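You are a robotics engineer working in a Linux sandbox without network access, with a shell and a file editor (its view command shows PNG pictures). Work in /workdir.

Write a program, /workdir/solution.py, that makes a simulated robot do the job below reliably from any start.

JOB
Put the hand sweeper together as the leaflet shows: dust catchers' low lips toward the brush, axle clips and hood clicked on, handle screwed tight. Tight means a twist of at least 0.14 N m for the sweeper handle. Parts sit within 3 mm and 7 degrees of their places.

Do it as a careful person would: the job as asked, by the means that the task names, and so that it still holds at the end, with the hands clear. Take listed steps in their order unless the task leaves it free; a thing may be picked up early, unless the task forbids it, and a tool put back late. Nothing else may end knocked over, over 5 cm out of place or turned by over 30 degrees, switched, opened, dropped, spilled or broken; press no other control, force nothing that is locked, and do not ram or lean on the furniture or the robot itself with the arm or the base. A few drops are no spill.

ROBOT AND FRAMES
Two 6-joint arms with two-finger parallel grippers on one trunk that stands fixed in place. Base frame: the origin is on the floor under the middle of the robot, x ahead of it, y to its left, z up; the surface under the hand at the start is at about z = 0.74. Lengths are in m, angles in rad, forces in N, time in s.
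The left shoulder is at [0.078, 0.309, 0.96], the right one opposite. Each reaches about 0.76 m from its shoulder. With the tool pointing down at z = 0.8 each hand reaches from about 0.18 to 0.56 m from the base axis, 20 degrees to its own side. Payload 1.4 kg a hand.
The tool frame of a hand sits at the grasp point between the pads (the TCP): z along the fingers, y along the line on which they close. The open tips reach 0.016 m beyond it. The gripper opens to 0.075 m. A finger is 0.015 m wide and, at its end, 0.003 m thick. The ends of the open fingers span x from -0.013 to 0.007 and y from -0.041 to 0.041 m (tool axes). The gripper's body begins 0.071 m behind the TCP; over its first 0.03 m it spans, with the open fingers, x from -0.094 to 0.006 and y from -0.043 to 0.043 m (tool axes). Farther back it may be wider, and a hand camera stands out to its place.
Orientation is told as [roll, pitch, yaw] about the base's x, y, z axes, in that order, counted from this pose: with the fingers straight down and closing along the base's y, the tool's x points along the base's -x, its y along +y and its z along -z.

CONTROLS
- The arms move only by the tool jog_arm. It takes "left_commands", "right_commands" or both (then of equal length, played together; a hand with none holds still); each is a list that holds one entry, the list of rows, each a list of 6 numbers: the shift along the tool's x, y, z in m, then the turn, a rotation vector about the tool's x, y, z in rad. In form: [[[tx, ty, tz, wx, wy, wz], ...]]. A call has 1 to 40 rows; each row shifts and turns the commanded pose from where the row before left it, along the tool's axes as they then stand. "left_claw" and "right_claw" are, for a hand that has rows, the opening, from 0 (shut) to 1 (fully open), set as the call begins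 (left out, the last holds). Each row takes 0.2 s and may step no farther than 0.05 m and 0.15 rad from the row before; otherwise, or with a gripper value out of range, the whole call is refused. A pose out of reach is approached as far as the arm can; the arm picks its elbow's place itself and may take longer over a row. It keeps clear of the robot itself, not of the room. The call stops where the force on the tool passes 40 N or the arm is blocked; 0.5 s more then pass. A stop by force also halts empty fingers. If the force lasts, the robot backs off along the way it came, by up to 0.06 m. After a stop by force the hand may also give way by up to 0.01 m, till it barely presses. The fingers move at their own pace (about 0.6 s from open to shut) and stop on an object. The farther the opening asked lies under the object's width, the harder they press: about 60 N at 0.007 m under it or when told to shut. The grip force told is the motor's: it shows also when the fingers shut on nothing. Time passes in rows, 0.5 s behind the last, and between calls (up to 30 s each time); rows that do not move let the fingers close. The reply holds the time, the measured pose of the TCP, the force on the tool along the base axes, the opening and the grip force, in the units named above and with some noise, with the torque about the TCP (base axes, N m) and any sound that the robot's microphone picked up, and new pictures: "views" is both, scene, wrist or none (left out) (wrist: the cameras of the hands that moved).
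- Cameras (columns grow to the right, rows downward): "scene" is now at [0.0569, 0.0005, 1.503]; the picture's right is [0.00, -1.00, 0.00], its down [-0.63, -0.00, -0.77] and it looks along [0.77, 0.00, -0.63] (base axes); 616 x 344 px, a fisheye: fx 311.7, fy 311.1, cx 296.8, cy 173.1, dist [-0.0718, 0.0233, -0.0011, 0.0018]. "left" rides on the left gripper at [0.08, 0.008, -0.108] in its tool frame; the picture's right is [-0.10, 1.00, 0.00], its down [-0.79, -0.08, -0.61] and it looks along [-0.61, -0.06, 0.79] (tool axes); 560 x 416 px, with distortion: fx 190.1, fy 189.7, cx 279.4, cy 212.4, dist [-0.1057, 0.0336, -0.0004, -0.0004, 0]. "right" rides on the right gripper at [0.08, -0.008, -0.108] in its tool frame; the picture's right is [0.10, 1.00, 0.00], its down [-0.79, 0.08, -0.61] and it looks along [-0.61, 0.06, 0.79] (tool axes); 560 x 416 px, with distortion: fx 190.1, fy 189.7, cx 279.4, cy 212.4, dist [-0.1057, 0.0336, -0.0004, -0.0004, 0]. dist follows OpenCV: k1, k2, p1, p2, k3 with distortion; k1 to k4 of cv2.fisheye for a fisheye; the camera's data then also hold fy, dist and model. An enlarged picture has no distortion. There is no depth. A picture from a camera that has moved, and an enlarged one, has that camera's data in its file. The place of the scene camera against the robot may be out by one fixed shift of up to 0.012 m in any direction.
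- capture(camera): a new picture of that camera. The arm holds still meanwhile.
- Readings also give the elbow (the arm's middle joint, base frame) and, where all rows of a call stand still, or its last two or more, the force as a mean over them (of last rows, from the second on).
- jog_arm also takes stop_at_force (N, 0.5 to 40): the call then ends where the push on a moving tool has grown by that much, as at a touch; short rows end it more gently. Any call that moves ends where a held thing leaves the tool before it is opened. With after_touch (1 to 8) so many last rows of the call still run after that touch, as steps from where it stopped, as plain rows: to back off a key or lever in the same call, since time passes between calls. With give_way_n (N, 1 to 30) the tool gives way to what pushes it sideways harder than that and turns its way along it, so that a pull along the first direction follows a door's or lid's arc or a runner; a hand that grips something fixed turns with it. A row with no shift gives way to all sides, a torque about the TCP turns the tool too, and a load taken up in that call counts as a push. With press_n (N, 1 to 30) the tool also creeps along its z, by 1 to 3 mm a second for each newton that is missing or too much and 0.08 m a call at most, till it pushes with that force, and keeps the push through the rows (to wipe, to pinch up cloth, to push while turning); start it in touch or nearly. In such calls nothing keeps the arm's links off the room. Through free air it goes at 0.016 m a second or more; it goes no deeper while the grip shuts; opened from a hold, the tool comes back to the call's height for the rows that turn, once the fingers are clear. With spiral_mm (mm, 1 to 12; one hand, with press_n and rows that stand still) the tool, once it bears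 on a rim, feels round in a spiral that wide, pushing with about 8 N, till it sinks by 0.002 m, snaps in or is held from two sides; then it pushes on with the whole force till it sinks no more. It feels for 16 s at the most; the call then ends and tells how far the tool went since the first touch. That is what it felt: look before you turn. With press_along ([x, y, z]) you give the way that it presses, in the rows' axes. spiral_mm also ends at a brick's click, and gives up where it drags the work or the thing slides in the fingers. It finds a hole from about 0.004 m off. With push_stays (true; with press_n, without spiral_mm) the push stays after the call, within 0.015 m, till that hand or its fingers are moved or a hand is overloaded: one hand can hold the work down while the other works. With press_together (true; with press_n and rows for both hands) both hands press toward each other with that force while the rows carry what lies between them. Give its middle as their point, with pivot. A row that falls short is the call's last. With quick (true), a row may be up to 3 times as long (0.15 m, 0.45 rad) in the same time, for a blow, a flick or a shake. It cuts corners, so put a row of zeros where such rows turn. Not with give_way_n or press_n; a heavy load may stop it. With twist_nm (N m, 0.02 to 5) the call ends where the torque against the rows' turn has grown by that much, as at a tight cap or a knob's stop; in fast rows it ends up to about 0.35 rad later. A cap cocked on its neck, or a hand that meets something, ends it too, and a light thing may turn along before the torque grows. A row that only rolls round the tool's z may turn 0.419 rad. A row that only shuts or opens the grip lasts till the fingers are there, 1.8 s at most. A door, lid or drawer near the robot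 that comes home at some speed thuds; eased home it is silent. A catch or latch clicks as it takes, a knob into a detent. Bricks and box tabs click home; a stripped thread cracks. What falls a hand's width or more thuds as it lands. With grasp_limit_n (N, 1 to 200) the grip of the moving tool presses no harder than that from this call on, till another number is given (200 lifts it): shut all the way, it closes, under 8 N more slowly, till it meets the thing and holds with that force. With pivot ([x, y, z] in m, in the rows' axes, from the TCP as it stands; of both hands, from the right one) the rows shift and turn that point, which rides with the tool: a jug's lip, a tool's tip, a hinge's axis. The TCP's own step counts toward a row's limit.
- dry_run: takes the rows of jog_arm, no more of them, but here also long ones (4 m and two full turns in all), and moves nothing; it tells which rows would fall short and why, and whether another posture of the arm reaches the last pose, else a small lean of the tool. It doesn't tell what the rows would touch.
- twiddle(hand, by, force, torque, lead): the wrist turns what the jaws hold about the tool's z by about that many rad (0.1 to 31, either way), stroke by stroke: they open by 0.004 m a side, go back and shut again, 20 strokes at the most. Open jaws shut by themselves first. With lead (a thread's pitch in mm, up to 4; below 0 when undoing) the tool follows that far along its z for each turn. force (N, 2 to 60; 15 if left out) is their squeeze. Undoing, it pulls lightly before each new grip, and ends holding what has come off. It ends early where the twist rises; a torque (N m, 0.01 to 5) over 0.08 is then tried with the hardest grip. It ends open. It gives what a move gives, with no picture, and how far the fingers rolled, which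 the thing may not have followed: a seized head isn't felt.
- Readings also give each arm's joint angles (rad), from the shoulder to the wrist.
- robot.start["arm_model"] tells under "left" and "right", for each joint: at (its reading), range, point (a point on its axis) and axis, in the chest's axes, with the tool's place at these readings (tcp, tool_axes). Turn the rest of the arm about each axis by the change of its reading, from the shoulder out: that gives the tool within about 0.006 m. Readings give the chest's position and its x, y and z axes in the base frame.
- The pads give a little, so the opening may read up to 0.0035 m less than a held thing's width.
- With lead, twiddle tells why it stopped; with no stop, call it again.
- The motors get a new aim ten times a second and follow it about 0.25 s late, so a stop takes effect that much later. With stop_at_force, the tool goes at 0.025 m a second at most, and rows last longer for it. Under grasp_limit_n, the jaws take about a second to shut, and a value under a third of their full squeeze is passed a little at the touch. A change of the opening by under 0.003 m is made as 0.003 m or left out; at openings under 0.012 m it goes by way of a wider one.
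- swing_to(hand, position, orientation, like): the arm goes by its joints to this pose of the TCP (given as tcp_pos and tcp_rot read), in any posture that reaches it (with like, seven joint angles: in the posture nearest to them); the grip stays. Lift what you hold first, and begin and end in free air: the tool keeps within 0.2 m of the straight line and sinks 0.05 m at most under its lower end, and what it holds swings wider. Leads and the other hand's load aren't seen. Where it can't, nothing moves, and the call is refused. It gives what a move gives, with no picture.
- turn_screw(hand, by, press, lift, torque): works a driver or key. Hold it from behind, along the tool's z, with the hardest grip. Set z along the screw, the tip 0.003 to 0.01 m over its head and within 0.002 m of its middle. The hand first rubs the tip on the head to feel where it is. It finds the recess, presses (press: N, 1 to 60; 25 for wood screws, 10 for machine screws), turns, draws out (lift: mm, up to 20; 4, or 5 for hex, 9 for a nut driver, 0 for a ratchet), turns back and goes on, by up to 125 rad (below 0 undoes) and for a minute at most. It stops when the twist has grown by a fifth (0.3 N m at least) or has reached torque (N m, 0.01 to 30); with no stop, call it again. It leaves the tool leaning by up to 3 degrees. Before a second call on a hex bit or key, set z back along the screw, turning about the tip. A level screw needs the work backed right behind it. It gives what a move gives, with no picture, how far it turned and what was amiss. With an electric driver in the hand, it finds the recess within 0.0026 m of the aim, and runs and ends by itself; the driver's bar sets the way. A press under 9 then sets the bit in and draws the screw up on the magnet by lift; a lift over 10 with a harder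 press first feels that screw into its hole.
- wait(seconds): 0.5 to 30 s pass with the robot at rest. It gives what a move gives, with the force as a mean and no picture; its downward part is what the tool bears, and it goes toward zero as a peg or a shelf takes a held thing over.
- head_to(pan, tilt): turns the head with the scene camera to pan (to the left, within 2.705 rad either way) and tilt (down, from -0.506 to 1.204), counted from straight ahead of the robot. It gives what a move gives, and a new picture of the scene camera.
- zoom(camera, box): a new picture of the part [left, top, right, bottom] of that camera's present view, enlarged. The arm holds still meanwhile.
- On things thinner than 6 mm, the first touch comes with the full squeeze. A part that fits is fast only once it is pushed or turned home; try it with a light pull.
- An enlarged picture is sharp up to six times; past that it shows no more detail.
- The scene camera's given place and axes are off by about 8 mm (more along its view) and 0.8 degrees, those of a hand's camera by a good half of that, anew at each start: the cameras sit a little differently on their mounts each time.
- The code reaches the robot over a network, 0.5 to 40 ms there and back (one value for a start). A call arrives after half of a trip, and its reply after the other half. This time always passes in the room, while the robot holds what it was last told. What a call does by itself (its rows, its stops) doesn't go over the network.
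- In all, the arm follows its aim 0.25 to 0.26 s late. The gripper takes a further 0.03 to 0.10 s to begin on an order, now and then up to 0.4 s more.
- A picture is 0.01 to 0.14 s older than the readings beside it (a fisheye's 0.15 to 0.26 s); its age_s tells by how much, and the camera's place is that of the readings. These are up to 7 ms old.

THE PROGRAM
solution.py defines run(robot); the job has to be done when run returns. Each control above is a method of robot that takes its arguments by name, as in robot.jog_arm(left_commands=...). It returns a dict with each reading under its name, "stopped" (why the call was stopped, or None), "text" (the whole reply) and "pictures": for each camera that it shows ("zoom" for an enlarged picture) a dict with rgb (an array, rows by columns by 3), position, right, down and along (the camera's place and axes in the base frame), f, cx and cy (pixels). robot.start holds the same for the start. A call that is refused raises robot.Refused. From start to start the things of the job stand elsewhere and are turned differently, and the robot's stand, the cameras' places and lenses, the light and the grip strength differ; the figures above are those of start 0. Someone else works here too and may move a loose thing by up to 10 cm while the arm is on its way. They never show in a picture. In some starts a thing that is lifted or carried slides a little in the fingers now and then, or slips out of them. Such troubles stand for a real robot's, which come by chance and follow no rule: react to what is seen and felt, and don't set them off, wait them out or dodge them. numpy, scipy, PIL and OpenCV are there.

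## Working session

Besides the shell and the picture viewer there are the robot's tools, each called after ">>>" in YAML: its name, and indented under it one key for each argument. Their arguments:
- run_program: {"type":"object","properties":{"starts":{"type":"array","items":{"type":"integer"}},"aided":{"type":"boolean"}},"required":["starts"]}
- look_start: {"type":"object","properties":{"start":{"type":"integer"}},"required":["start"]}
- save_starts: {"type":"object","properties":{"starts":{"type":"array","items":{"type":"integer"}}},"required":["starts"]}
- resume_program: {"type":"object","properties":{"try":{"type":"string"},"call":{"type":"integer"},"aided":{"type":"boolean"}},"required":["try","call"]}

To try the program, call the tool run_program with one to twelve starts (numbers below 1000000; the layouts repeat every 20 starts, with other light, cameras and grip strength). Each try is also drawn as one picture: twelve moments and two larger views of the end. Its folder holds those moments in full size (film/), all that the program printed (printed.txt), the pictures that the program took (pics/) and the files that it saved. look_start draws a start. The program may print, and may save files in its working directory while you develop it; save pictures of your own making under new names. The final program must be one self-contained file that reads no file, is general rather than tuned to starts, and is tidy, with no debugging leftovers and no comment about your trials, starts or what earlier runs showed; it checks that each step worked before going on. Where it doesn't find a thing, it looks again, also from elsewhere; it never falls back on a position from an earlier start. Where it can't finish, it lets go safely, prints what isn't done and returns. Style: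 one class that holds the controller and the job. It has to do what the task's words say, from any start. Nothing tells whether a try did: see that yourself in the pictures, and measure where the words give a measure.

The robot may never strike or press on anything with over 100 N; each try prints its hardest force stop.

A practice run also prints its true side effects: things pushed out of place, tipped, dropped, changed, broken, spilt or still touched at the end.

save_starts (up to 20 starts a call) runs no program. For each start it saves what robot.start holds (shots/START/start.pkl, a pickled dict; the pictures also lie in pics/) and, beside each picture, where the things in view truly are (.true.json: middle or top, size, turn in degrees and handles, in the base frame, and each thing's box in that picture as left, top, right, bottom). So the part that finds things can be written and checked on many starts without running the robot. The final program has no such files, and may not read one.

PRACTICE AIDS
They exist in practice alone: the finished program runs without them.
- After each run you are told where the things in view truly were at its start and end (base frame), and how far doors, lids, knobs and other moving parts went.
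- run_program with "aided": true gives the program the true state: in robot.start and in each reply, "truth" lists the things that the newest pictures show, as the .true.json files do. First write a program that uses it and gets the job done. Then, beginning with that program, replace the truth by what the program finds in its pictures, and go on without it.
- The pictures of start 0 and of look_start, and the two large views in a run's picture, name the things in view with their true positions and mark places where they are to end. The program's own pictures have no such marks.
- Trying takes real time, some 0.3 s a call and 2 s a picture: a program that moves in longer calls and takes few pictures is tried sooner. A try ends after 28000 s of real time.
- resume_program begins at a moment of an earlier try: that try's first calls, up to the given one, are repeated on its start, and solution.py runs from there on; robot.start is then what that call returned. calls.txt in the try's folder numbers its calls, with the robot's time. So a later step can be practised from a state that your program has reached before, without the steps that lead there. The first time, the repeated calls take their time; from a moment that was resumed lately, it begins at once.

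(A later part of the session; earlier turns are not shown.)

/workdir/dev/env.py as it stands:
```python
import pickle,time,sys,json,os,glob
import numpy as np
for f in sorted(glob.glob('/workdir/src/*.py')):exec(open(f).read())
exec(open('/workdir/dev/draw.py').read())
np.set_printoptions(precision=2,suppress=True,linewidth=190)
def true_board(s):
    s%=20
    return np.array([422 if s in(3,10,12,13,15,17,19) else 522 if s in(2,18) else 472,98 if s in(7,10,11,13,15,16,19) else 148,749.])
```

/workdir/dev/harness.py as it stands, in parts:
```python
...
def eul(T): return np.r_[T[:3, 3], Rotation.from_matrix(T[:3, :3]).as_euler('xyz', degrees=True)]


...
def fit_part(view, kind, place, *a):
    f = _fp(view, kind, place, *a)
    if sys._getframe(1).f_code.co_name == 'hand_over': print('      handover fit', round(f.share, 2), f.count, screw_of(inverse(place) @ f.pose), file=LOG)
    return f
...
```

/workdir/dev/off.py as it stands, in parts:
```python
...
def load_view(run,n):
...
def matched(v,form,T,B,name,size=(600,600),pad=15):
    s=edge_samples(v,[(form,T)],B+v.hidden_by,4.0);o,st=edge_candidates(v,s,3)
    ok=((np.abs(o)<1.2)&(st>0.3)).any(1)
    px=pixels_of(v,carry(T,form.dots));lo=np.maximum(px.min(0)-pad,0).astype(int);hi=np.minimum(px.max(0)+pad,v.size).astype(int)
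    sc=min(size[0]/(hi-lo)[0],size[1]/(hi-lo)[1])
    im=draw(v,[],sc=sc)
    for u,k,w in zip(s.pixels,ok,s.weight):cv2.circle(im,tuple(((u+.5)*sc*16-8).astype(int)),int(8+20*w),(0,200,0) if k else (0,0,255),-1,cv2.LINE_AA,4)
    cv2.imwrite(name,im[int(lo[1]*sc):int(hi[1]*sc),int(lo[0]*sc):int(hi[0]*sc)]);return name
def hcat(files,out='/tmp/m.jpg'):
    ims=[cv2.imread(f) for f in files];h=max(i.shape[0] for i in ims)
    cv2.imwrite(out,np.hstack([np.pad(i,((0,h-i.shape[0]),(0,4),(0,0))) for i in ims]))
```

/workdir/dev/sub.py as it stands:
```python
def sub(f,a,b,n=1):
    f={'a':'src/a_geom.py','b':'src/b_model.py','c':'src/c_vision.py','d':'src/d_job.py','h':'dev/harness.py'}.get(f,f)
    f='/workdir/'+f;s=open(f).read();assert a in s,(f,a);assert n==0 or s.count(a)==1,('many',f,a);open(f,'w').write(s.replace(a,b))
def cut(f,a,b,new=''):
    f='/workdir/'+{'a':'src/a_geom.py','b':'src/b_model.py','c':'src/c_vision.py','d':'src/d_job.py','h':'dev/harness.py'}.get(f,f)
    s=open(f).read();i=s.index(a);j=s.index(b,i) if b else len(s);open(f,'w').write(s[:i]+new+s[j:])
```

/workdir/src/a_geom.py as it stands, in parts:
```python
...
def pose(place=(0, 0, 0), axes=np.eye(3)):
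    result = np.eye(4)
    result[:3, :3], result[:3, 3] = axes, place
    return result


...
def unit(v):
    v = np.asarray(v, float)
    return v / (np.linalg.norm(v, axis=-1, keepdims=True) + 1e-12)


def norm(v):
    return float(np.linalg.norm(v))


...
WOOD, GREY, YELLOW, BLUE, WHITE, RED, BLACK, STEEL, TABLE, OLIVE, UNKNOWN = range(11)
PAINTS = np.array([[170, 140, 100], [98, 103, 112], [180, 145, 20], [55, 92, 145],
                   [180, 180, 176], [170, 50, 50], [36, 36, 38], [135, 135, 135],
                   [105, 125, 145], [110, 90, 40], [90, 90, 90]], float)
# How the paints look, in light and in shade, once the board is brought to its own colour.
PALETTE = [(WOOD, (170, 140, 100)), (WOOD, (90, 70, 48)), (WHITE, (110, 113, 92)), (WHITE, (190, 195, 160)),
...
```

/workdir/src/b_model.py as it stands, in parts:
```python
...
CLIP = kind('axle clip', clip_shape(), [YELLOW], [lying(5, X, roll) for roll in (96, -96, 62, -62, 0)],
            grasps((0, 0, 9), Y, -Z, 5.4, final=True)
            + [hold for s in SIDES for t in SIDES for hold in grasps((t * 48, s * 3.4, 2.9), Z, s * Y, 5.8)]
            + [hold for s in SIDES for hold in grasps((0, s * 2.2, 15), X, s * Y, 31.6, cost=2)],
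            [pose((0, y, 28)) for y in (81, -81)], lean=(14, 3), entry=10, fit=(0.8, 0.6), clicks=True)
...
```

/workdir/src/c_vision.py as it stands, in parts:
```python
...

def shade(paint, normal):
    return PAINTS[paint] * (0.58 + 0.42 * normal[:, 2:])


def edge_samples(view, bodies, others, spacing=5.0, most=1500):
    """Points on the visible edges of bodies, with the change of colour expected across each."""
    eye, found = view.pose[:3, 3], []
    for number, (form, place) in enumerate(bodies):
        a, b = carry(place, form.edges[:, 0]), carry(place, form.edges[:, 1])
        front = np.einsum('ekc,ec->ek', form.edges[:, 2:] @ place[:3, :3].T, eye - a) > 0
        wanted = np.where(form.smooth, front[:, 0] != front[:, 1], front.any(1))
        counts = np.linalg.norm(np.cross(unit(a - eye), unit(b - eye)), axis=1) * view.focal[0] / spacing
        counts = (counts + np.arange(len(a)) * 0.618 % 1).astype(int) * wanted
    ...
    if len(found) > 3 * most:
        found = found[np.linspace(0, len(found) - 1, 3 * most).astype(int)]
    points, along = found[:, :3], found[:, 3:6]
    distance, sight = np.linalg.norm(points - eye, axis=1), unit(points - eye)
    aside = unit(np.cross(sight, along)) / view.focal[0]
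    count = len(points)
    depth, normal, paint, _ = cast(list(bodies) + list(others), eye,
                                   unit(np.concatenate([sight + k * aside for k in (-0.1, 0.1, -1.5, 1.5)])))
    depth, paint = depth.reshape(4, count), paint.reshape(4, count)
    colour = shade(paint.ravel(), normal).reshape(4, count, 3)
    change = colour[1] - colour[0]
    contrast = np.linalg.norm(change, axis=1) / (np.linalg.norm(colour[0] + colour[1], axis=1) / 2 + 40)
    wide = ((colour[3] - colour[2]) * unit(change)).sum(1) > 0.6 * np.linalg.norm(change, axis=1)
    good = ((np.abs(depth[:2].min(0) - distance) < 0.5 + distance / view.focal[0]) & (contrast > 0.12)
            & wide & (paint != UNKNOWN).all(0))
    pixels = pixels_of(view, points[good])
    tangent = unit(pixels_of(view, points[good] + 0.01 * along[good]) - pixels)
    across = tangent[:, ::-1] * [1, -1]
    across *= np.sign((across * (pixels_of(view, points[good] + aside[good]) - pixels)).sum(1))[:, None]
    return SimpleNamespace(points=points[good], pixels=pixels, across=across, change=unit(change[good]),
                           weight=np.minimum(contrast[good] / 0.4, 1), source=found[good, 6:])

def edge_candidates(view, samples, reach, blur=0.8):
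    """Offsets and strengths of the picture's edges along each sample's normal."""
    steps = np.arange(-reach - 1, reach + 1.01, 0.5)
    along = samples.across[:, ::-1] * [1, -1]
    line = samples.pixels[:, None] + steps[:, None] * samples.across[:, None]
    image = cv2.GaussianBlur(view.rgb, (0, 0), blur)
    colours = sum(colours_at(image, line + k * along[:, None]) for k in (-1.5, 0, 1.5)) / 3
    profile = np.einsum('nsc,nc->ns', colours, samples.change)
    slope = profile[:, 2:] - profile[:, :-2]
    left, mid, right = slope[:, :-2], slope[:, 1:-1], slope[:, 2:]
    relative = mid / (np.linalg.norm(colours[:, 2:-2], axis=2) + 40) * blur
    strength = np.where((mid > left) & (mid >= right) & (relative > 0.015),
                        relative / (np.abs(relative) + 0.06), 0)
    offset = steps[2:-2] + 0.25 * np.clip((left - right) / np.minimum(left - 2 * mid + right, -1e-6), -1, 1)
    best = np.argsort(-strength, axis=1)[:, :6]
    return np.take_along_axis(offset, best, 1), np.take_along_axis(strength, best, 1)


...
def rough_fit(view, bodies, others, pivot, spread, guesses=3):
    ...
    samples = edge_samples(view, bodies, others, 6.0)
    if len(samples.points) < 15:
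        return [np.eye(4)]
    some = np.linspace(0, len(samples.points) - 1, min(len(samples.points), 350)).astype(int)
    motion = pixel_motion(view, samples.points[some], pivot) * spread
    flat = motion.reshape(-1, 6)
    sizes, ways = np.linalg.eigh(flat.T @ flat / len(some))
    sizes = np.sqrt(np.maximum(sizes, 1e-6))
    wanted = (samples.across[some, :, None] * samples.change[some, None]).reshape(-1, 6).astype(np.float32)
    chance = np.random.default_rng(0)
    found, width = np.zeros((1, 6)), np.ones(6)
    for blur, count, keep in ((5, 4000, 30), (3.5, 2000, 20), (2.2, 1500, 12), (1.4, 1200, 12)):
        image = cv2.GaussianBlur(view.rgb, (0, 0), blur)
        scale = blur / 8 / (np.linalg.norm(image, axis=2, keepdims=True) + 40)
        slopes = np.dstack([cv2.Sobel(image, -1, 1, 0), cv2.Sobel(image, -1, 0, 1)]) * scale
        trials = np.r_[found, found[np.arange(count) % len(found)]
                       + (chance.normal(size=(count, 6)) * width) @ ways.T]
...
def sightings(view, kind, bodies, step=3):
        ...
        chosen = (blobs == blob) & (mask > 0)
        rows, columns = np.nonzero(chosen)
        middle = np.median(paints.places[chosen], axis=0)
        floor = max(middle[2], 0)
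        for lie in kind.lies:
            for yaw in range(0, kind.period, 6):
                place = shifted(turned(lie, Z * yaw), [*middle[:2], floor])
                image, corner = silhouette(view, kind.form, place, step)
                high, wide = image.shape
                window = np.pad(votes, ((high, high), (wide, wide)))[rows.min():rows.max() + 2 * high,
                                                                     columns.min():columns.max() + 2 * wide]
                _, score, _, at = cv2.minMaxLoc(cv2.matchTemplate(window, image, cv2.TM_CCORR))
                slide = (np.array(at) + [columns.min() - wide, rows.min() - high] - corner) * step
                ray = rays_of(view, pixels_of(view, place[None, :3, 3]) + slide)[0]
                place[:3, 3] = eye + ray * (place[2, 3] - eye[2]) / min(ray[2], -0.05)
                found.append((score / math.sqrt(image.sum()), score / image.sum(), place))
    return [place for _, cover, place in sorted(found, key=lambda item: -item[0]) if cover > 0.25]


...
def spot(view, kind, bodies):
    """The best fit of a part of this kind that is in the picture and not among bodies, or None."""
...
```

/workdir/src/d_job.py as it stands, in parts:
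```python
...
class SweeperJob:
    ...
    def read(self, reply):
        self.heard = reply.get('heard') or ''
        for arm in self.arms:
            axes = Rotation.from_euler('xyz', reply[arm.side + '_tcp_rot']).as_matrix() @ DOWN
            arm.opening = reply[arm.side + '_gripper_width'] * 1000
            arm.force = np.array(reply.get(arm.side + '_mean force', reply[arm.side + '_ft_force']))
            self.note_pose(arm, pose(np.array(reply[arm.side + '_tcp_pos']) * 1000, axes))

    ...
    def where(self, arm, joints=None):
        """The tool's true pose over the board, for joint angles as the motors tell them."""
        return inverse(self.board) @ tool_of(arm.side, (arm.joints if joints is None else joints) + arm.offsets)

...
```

View /tmp/m.jpg

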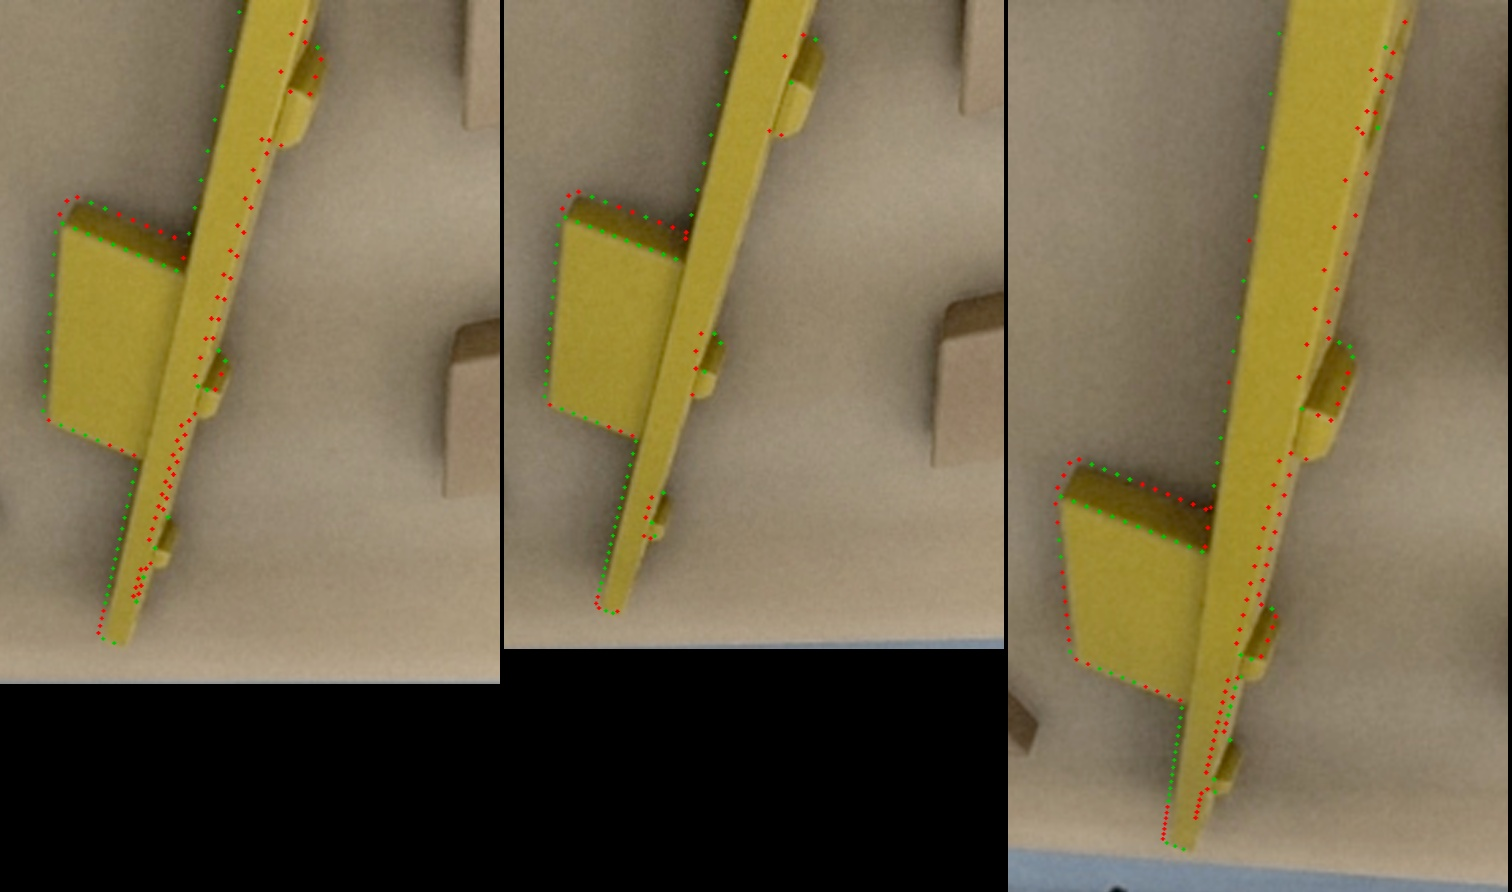

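```bash
cd /workdir; python3 - <<'E'
exec(open('dev/sub.py').read())
cut('c',"def shade(paint, normal):","def edge_samples",'''def colour_change(paint, normal):
    """The change of colour to expect between pairs of surfaces, and how it compares with their brightness.

    Vivid paints are told from the others by hue alone, so that light and shadow don't matter.
    """
    plain = PAINTS[paint]
    shaded = plain * (0.58 + 0.42 * normal[..., 2:])
    change = shaded[1] - shaded[0]
    for own, sign in ((0, -1), (1, 1)):
        other = unit(plain[1 - own])
        hue = plain[own] - (plain[own] * other).sum(1, keepdims=True) * other
        change = np.where(np.isin(paint[own], VIVID)[:, None], sign * 1.5 * hue, change)
    return change, np.linalg.norm(change, axis=1) / (np.linalg.norm(shaded.sum(0), axis=1) / 2 + 40)


''')
cut('c',"    depth, paint = depth.reshape(4, count)","    good = (","""    depth, paint, normal = depth.reshape(4, count), paint.reshape(4, count), normal.reshape(4, count, 3)
    change, contrast = colour_change(paint[:2], normal[:2])
    wide = (colour_change(paint[2:], normal[2:])[0] * unit(change)).sum(1) > 0.6 * np.linalg.norm(change, axis=1)
""")
sub('a',"# How the paints look","VIVID = (YELLOW, BLUE)\n# How the paints look")
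sub('c',"""                high, wide = image.shape
""","""                high, wide = image.shape
                if image.sum() < 4:
                    continue
""")
E
cat > /tmp/a.py <<'E'
exec(open('/workdir/dev/off.py').read())
true=pose((70.3,-236.2,5.2),Rotation.from_euler('xyz',(-96.3,0,151.3),degrees=True).as_matrix())
bad=pose((67.3,-235.7,5.2),Rotation.from_euler('xyz',(-79.3,0,151.3),degrees=True).as_matrix())
ims=[]
for run,n in (('017_start0',160),('017_start0',166),('017_start0',168),('017_start0',176),('014_start0',124),('014_start0',126),('014_start0',128)):
    v=load_view(run,n);B=[b for b in v.bodies if not(b[0] is CLIP.form and norm(b[1][:2,3]-[69,-235])<8)]
    f=fit_part(v,CLIP,bad,B,4,(14,3,4));print(n,'bad ',round(f.share,2),f.count,eul(f.pose))
    f=spot(v,CLIP,B);print(n,'spot',round(f.share,2),f.count,eul(f.pose))
    f=fit_part(v,CLIP,true,B,2,(5,3,2));print(n,'true',round(f.share,2),f.count,eul(f.pose))
    ims.append(matched(v,CLIP.form,f.pose,B,f'/tmp/c{n}.png',(400,700)))
hcat(ims[:3]+ims[4:5])
E
python3 /tmp/a.py
```

```text
160 bad  0.78 76 [  70.99 -235.39    4.46  -93.06   -0.72  151.34]
160 spot 0.86 84 [  71.89 -236.68    3.76  -98.44    0.89  150.96]
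160 true 0.77 104 [  71.12 -236.29    4.91  -96.82   -0.24  150.92]
166 bad  0.68 71 [  70.98 -236.39    4.36  -95.78    0.27  150.92]
166 spot 0.7 81 [  70.77 -236.22    5.02  -95.74   -0.07  150.97]
166 true 0.72 82 [  70.79 -236.2     4.91  -96.05   -0.09  151.01]
168 bad  0.75 80 [  70.95 -235.55    4.96  -95.78    0.25  151.16]Traceback (most recent call last):
  File "/tmp/a.py", line 8, in <module>
    f=spot(v,CLIP,B);print(n,'spot',round(f.share,2),f.count,eul(f.pose))
                                          ^^^^^^^
AttributeError: 'NoneType' object has no attribute 'share'
```

View /tmp/m.jpg

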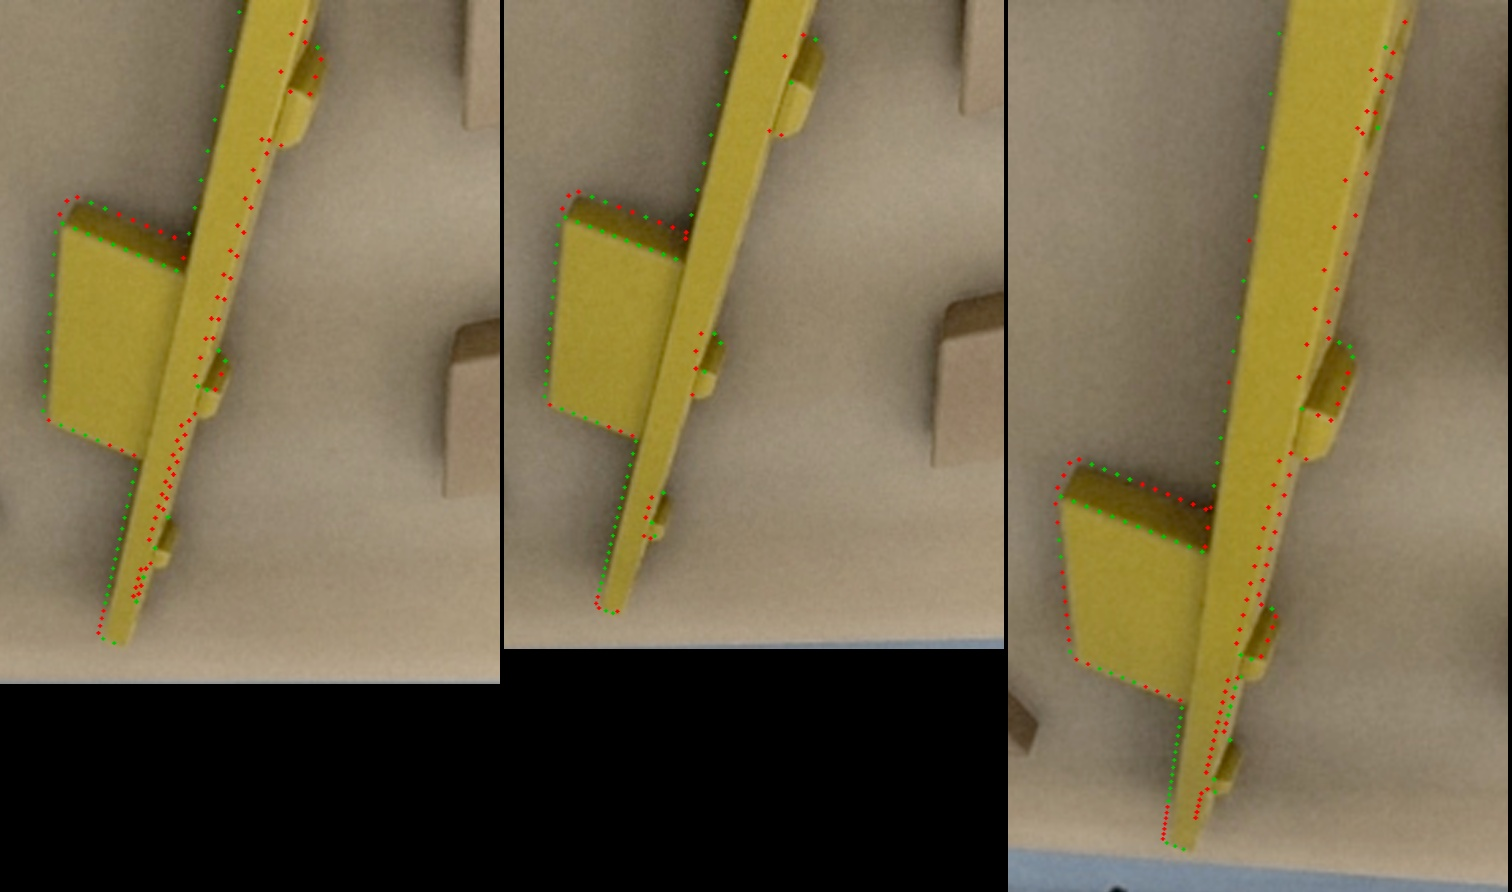

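```bash
cd /workdir; sed -i "s/f=spot(v,CLIP,B);print(n,'spot',round(f.share,2),f.count,eul(f.pose))/f=spot(v,CLIP,B);f and print(n,'spot',round(f.share,2),f.count,eul(f.pose))/" /tmp/a.py; python3 /tmp/a.py | tail -14
```

```text
166 true 0.72 82 [  70.79 -236.2     4.91  -96.05   -0.09  151.01]
168 bad  0.75 80 [  70.95 -235.55    4.96  -95.78    0.25  151.16]
168 true 0.72 113 [  71.47 -236.18    4.6   -95.68    0.09  150.93]
176 bad  0.77 84 [  70.88 -235.69    5.13  -96.85    0.6   151.  ]
176 true 0.72 109 [  71.16 -235.96    5.11  -97.19    0.37  150.96]
124 bad  0.47 129 [  71.12 -235.61    4.95  -86.35   -1.26  151.78]
124 spot 0.5 115 [  71.57 -235.02    3.95  -87.03   -1.01  151.6 ]
124 true 0.27 89 [  70.96 -235.51    5.18  -95.93    0.15  151.65]
126 bad  0.86 116 [  70.02 -235.12    6.68  -97.58   -0.64  151.74]
126 spot 0.79 94 [  70.6  -235.32    6.11  -97.63   -0.39  151.88]
126 true 0.79 92 [  71.02 -235.55    5.64  -97.53   -0.18  151.89]
128 bad  0.84 80 [  70.7  -235.34    5.57  -95.73   -0.42  151.71]
128 spot 0.83 78 [  71.37 -235.55    5.03  -96.47   -0.14  151.66]
128 true 0.84 79 [  71.09 -235.48    5.33  -96.27   -0.23  151.7 ]
```

View /tmp/m.jpg

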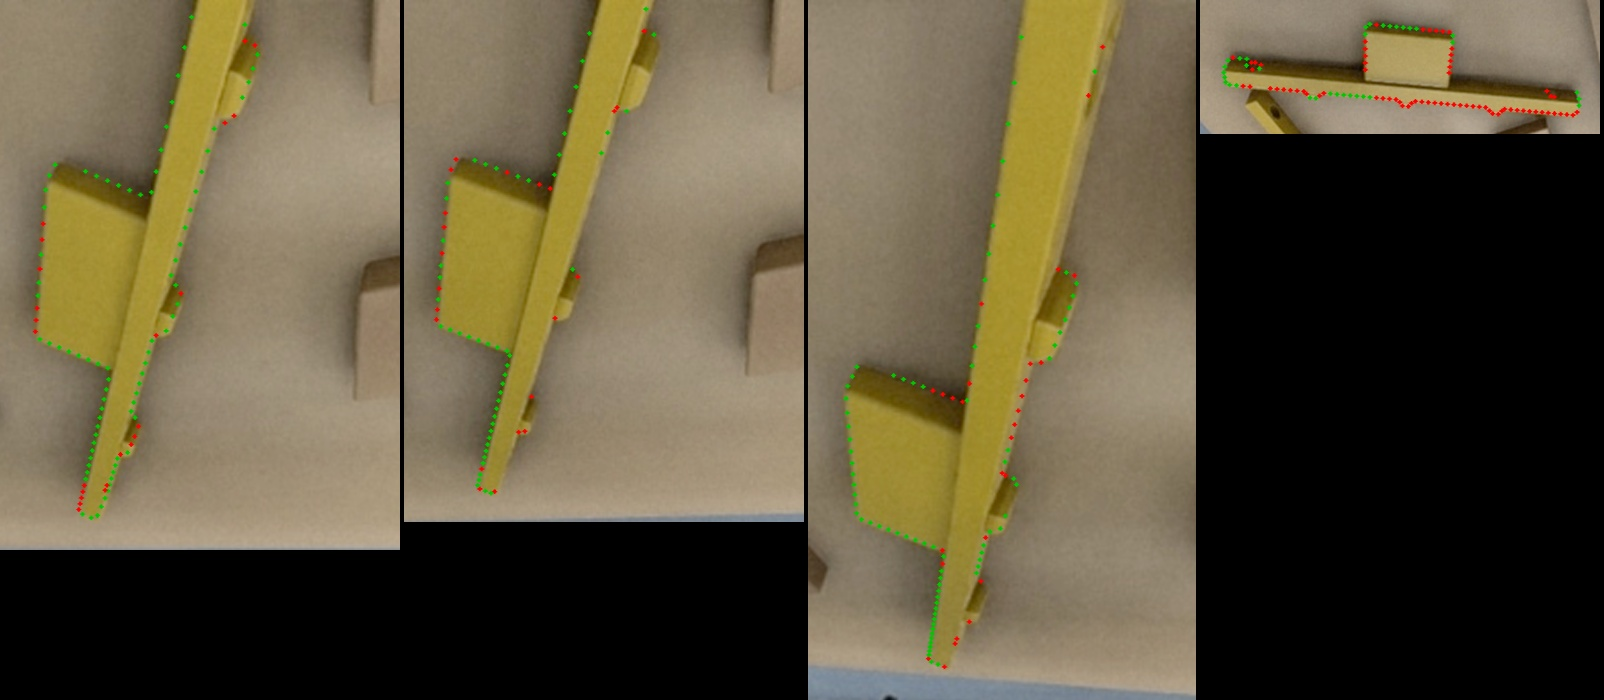

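```bash
cd /workdir; python3 - <<'E'
exec(open('dev/sub.py').read())
cut('c',"def colour_change(paint, normal):","def edge_samples",'''def colour_changes(paint, normal):
    """Two changes of colour to expect between pairs of surfaces, as shares of their brightness.

    The first holds in even light. The second tells vivid paints from others by hue, whatever the light.
    """
    plain = PAINTS[paint]
    shaded = plain * (0.58 + 0.42 * normal[..., 2:])
    even = by_hue = shaded[1] - shaded[0]
    for own, sign in ((0, -1), (1, 1)):
        other, vivid = unit(plain[1 - own]), np.isin(paint[own], VIVID)[:, None]
        hue = plain[own] - (plain[own] * other).sum(1, keepdims=True) * other
        by_hue = np.where(vivid, sign * 1.5 * hue, by_hue)
        even = np.where(vivid & (paint[0] == paint[1])[:, None], 0.6 * even, even)
    return np.stack([even, by_hue], 1) / (np.linalg.norm(shaded.sum(0), axis=1) / 2 + 40)[:, None, None]


''')
cut('c',"    change, contrast = colour_change(","    good = (","""    change, beyond = colour_changes(paint[:2], normal[:2]), colour_changes(paint[2:], normal[2:])
    contrast = np.linalg.norm(change, axis=2).max(1)
    wide = (beyond * unit(change)).sum(2).max(1) > 0.6 * contrast
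""")
sub('c',"""    profile = np.einsum('nsc,nc->ns', colours, samples.change)
    slope = profile[:, 2:] - profile[:, :-2]
""","""    slope = np.einsum('nsc,nkc->nsk', colours[:, 2:] - colours[:, :-2], samples.change).max(2)
""")
sub('c',"samples.change[some, None]).reshape(-1, 6)","unit(samples.change[some].sum(1))[:, None]).reshape(-1, 6)")
sub('c',"    wanted = (samples.across[some, :, None] * unit(samples.change[some].sum(1))[:, None]).reshape(-1, 6).astype(np.float32)","""    change = unit(samples.change[some].sum(1))
    wanted = (samples.across[some, :, None] * change[:, None]).reshape(-1, 6).astype(np.float32)""")
E
python3 /tmp/a.py
```

```text
160 bad  0.62 141 [  67.06 -234.38    5.87  -81.18    0.75  150.87]
160 spot 0.78 109 [  72.18 -236.8     3.23  -97.45    0.83  151.16]
160 true 0.73 142 [  70.71 -236.08    5.06  -96.32   -0.1   150.89]
166 bad  0.61 103 [  68.97 -235.41    3.25  -84.66    2.15  150.96]
166 spot 0.68 141 [  68.34 -234.98    4.06  -84.36    2.01  150.77]
166 true 0.76 91 [  70.77 -236.26    4.73  -95.81    0.13  150.92]
168 bad  0.73 144 [  71.2  -235.88    4.75  -95.7     0.21  151.02]
168 true 0.72 166 [  71.31 -236.06    4.64  -95.72    0.23  150.93]
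176 bad  0.63 164 [  70.87 -235.33    4.83  -94.33    0.21  151.39]
176 true 0.71 159 [  71.24 -235.92    4.82  -95.9     0.28  150.94]
124 bad  0.54 235 [  69.9  -237.27    5.3   -79.54   -0.18  151.73]
124 spot 0.53 234 [  70.05 -237.1     4.96  -79.49   -0.14  151.71]
124 true 0.4 226 [  71.   -235.45    5.3   -94.33    0.12  151.66]
126 bad  0.91 144 [  70.61 -235.28    5.72  -96.86   -0.24  151.73]
126 spot 0.85 145 [  70.82 -235.29    5.28  -94.79   -0.31  151.28]
126 true 0.9 116 [  71.05 -235.52    5.38  -97.43   -0.07  151.76]
128 bad  0.91 106 [  70.89 -235.41    5.31  -95.88   -0.19  151.72]
128 spot 0.91 105 [  70.97 -235.45    5.18  -95.57   -0.14  151.71]
128 true 0.89 105 [  71.07 -235.48    5.2   -96.31   -0.1   151.7 ]
```

View /tmp/m.jpg

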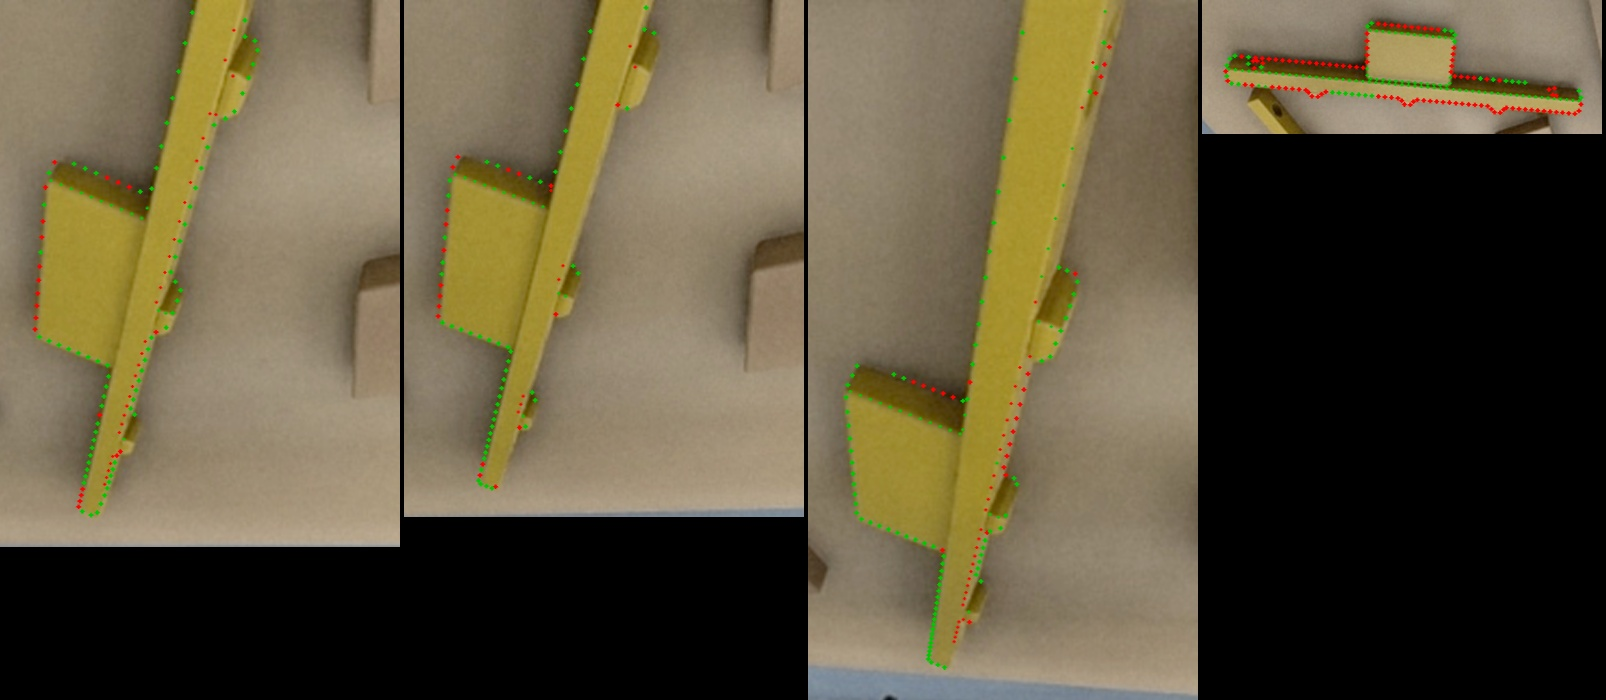

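```bash
cd /workdir; python3 - <<'E'
import pickle
d=pickle.load(open('dev/tiles.pkl','rb'))
print(type(d),len(d)); 
k=list(d)[0] if isinstance(d,dict) else 0
print(k,type(d[k]),len(d[k])); print([type(x) for x in d[k]] if not isinstance(d[k],dict) else d[k].keys())
E
ls shots/8 shots/8/pics; python3 -c "
import json;d=json.load(open('/workdir/shots/8/pics/000_scene.true.json'));print(json.dumps(d)[:900])"; ls /tmp/*.py
```

```text
<class 'dict'> 8
2 <class 'list'> 2
[<class 'types.SimpleNamespace'>, <class 'types.SimpleNamespace'>]
shots/8:
pics
start.pkl

shots/8/pics:
000_left.json
000_left.png
000_left.true.json
000_right.json
000_right.png
000_right.true.json
000_scene.json
000_scene.png
000_scene.true.json
{"time_s": 0.0, "things": [{"name": "brush roller", "centre": [0.352, -0.117, 0.769], "size": [0.037, 0.037, 0.169], "yaw": 0.0, "tilt": 90, "foot_top_z": [0.748, 0.791], "box": [322, 147, 388, 166]}, {"name": "sweeper wheel", "centre": [0.362, 0.238, 0.769], "size": [0.04, 0.04, 0.024], "yaw": 0.0, "tilt": 90, "foot_top_z": [0.747, 0.792], "box": [211, 134, 221, 150]}, {"name": "sweeper wheel", "centre": [0.362, 0.178, 0.769], "size": [0.04, 0.04, 0.024], "yaw": 0.0, "tilt": 90, "foot_top_z": [0.747, 0.792], "box": [233, 136, 243, 151]}, {"name": "sweeper wheel", "centre": [0.362, 0.118, 0.769], "size": [0.04, 0.04, 0.024], "yaw": 0.0, "tilt": 90, "foot_top_z": [0.747, 0.792], "box": [257, 137, 266, 154]}, {"name": "sweeper wheel", "centre": [0.362, 0.058, 0.769], "size": [0.04, 0.04, 0.024], "yaw": 0.0, "tilt": 90, "foot_top_z": [0.747, 0.792], "box": [280, 139, 290, 155]}, {"name": "b
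/tmp/a.py
/tmp/cal.py
/tmp/r.py
/tmp/sp.py
/tmp/t.py
/tmp/t1.py
/tmp/t2.py
/tmp/t3.py
/tmp/t4.py
/tmp/t5.py
```

```bash
cd /workdir; cat /tmp/sp.py; python3 -c "
import json
for s in (2,3,8,12,15,16,17,18):
    d=json.load(open(f'/workdir/shots/{s}/pics/000_scene.true.json'))
    print(s,[(t['name'][-4:],t['centre'],t['yaw'],t.get('tilt')) for t in d['things'] if 'clip' in t['name'] or 'catcher' in t['name']])"
```

```text
exec(open('/workdir/dev/env.py').read())
T=pickle.load(open('dev/tiles.pkl','rb'))
base=[(board_shape(),pose()),(frame_shape(),pose(NEST))]+[(wheel_shape(),pose(p)) for p in WHEEL_STANDS]+[(roller_shape(),pose(ROLLER_STAND)),(handle_shape(),pose(HANDLE_STAND))]+[(comb_shape(),pose(p)) for p in COMB_STANDS]
def spot2(views,kind,bodies):
    f=max([f for f in [spot(v,kind,bodies) for v in views] if f],key=lambda f:f.worth,default=None)
    return f and (f.worth,f.share,f.count,f.pose,0)
ims=[]
for s,vs in T.items():
    tr=pickle.load(open(f'runs/008_start{s}/x1.pkl','rb'))[0][2];tr=tr['things'] if isinstance(tr,dict) else tr
    b=true_board(s)
    print(s,[(t['name'][:6],(np.array(t['centre'])*1000-b).round().tolist(),t['yaw'],t['tilt']) for t in tr if t['name'] in('sweeper hood','dust catcher','axle clip')])
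    B=list(base)
    for v in vs:v.hidden_by=[]
    for k in(HOOD,CATCHER,CATCHER,CLIP,CLIP):
        t=time.time();r=spot2(vs,k,B)
        if r is None: print('  none',k.name);continue
        B.append((k.form,r[3]));c=carry(r[3],(k.form.low.min(0)+k.form.high.max(0))/2)
        print('  ',k.name,round(time.time()-t,1),round(r[1],2),r[2],r[4],c,Rotation.from_matrix(r[3][:3,:3]).as_euler('xyz',degrees=True))
    ims.append(np.hstack([draw(v,B[len(base):],base,sc=1.3,spacing=4)[130:600,100:700] for v in vs]))
cv2.imwrite('pics/a.png',np.vstack(ims[:4]));cv2.imwrite('pics/b.png',np.vstack(ims[4:]))
2 [('cher', [0.4, 0.423, 0.772], -90.0, 0), ('cher', [0.472, 0.423, 0.772], -90.0, 0), ('clip', [0.566, -0.064, 0.759], -24.0, 58), ('clip', [0.661, -0.092, 0.753], -168.0, 96)]
3 [('cher', [0.3, 0.423, 0.772], -90.0, 0), ('cher', [0.372, 0.423, 0.772], -90.0, 0), ('clip', [0.565, 0.071, 0.753], 176.0, 96), ('clip', [0.557, -0.122, 0.753], 26.0, 96)]
8 [('cher', [0.322, 0.378, 0.772], -104.0, 0), ('cher', [0.415, 0.454, 0.772], 92.0, 0), ('clip', [0.564, -0.134, 0.759], 45.0, 58), ('clip', [0.619, 0.034, 0.753], -8.0, 96)]
12 [('cher', [0.289, 0.507, 0.772], -92.0, 0), ('cher', [0.372, 0.423, 0.772], -90.0, 0), ('clip', [0.258, -0.01, 0.75], -180.0, 124), ('clip', [0.507, -0.097, 0.768], 0.0, 0)]
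15 [('cher', [0.255, 0.306, 0.771], -84.0, 21), ('cher', [0.372, 0.373, 0.772], -90.0, 0), ('clip', [0.569, -0.132, 0.753], 175.0, 96), ('clip', [0.484, -0.105, 0.757], -176.0, 74)]
16 [('cher', [0.35, 0.373, 0.772], -90.0, 0), ('cher', [0.422, 0.373, 0.772], -90.0, 0), ('clip', [0.482, -0.042, 0.753], -89.0, 96), ('clip', [0.541, -0.134, 0.753], -60.0, 96)]
17 [('cher', [0.255, 0.5, 0.771], -105.0, 13), ('cher', [0.372, 0.423, 0.772], -90.0, 0), ('clip', [0.48, -0.13, 0.753], 31.0, 96), ('clip', [0.507, -0.097, 0.768], 0.0, 0)]
18 [('cher', [0.374, 0.493, 0.772], -108.0, 0), ('cher', [0.472, 0.423, 0.772], -90.0, 0), ('clip', [0.684, -0.043, 0.752], 8.0, 108), ('clip', [0.607, -0.097, 0.768], 0.0, 0)]
```

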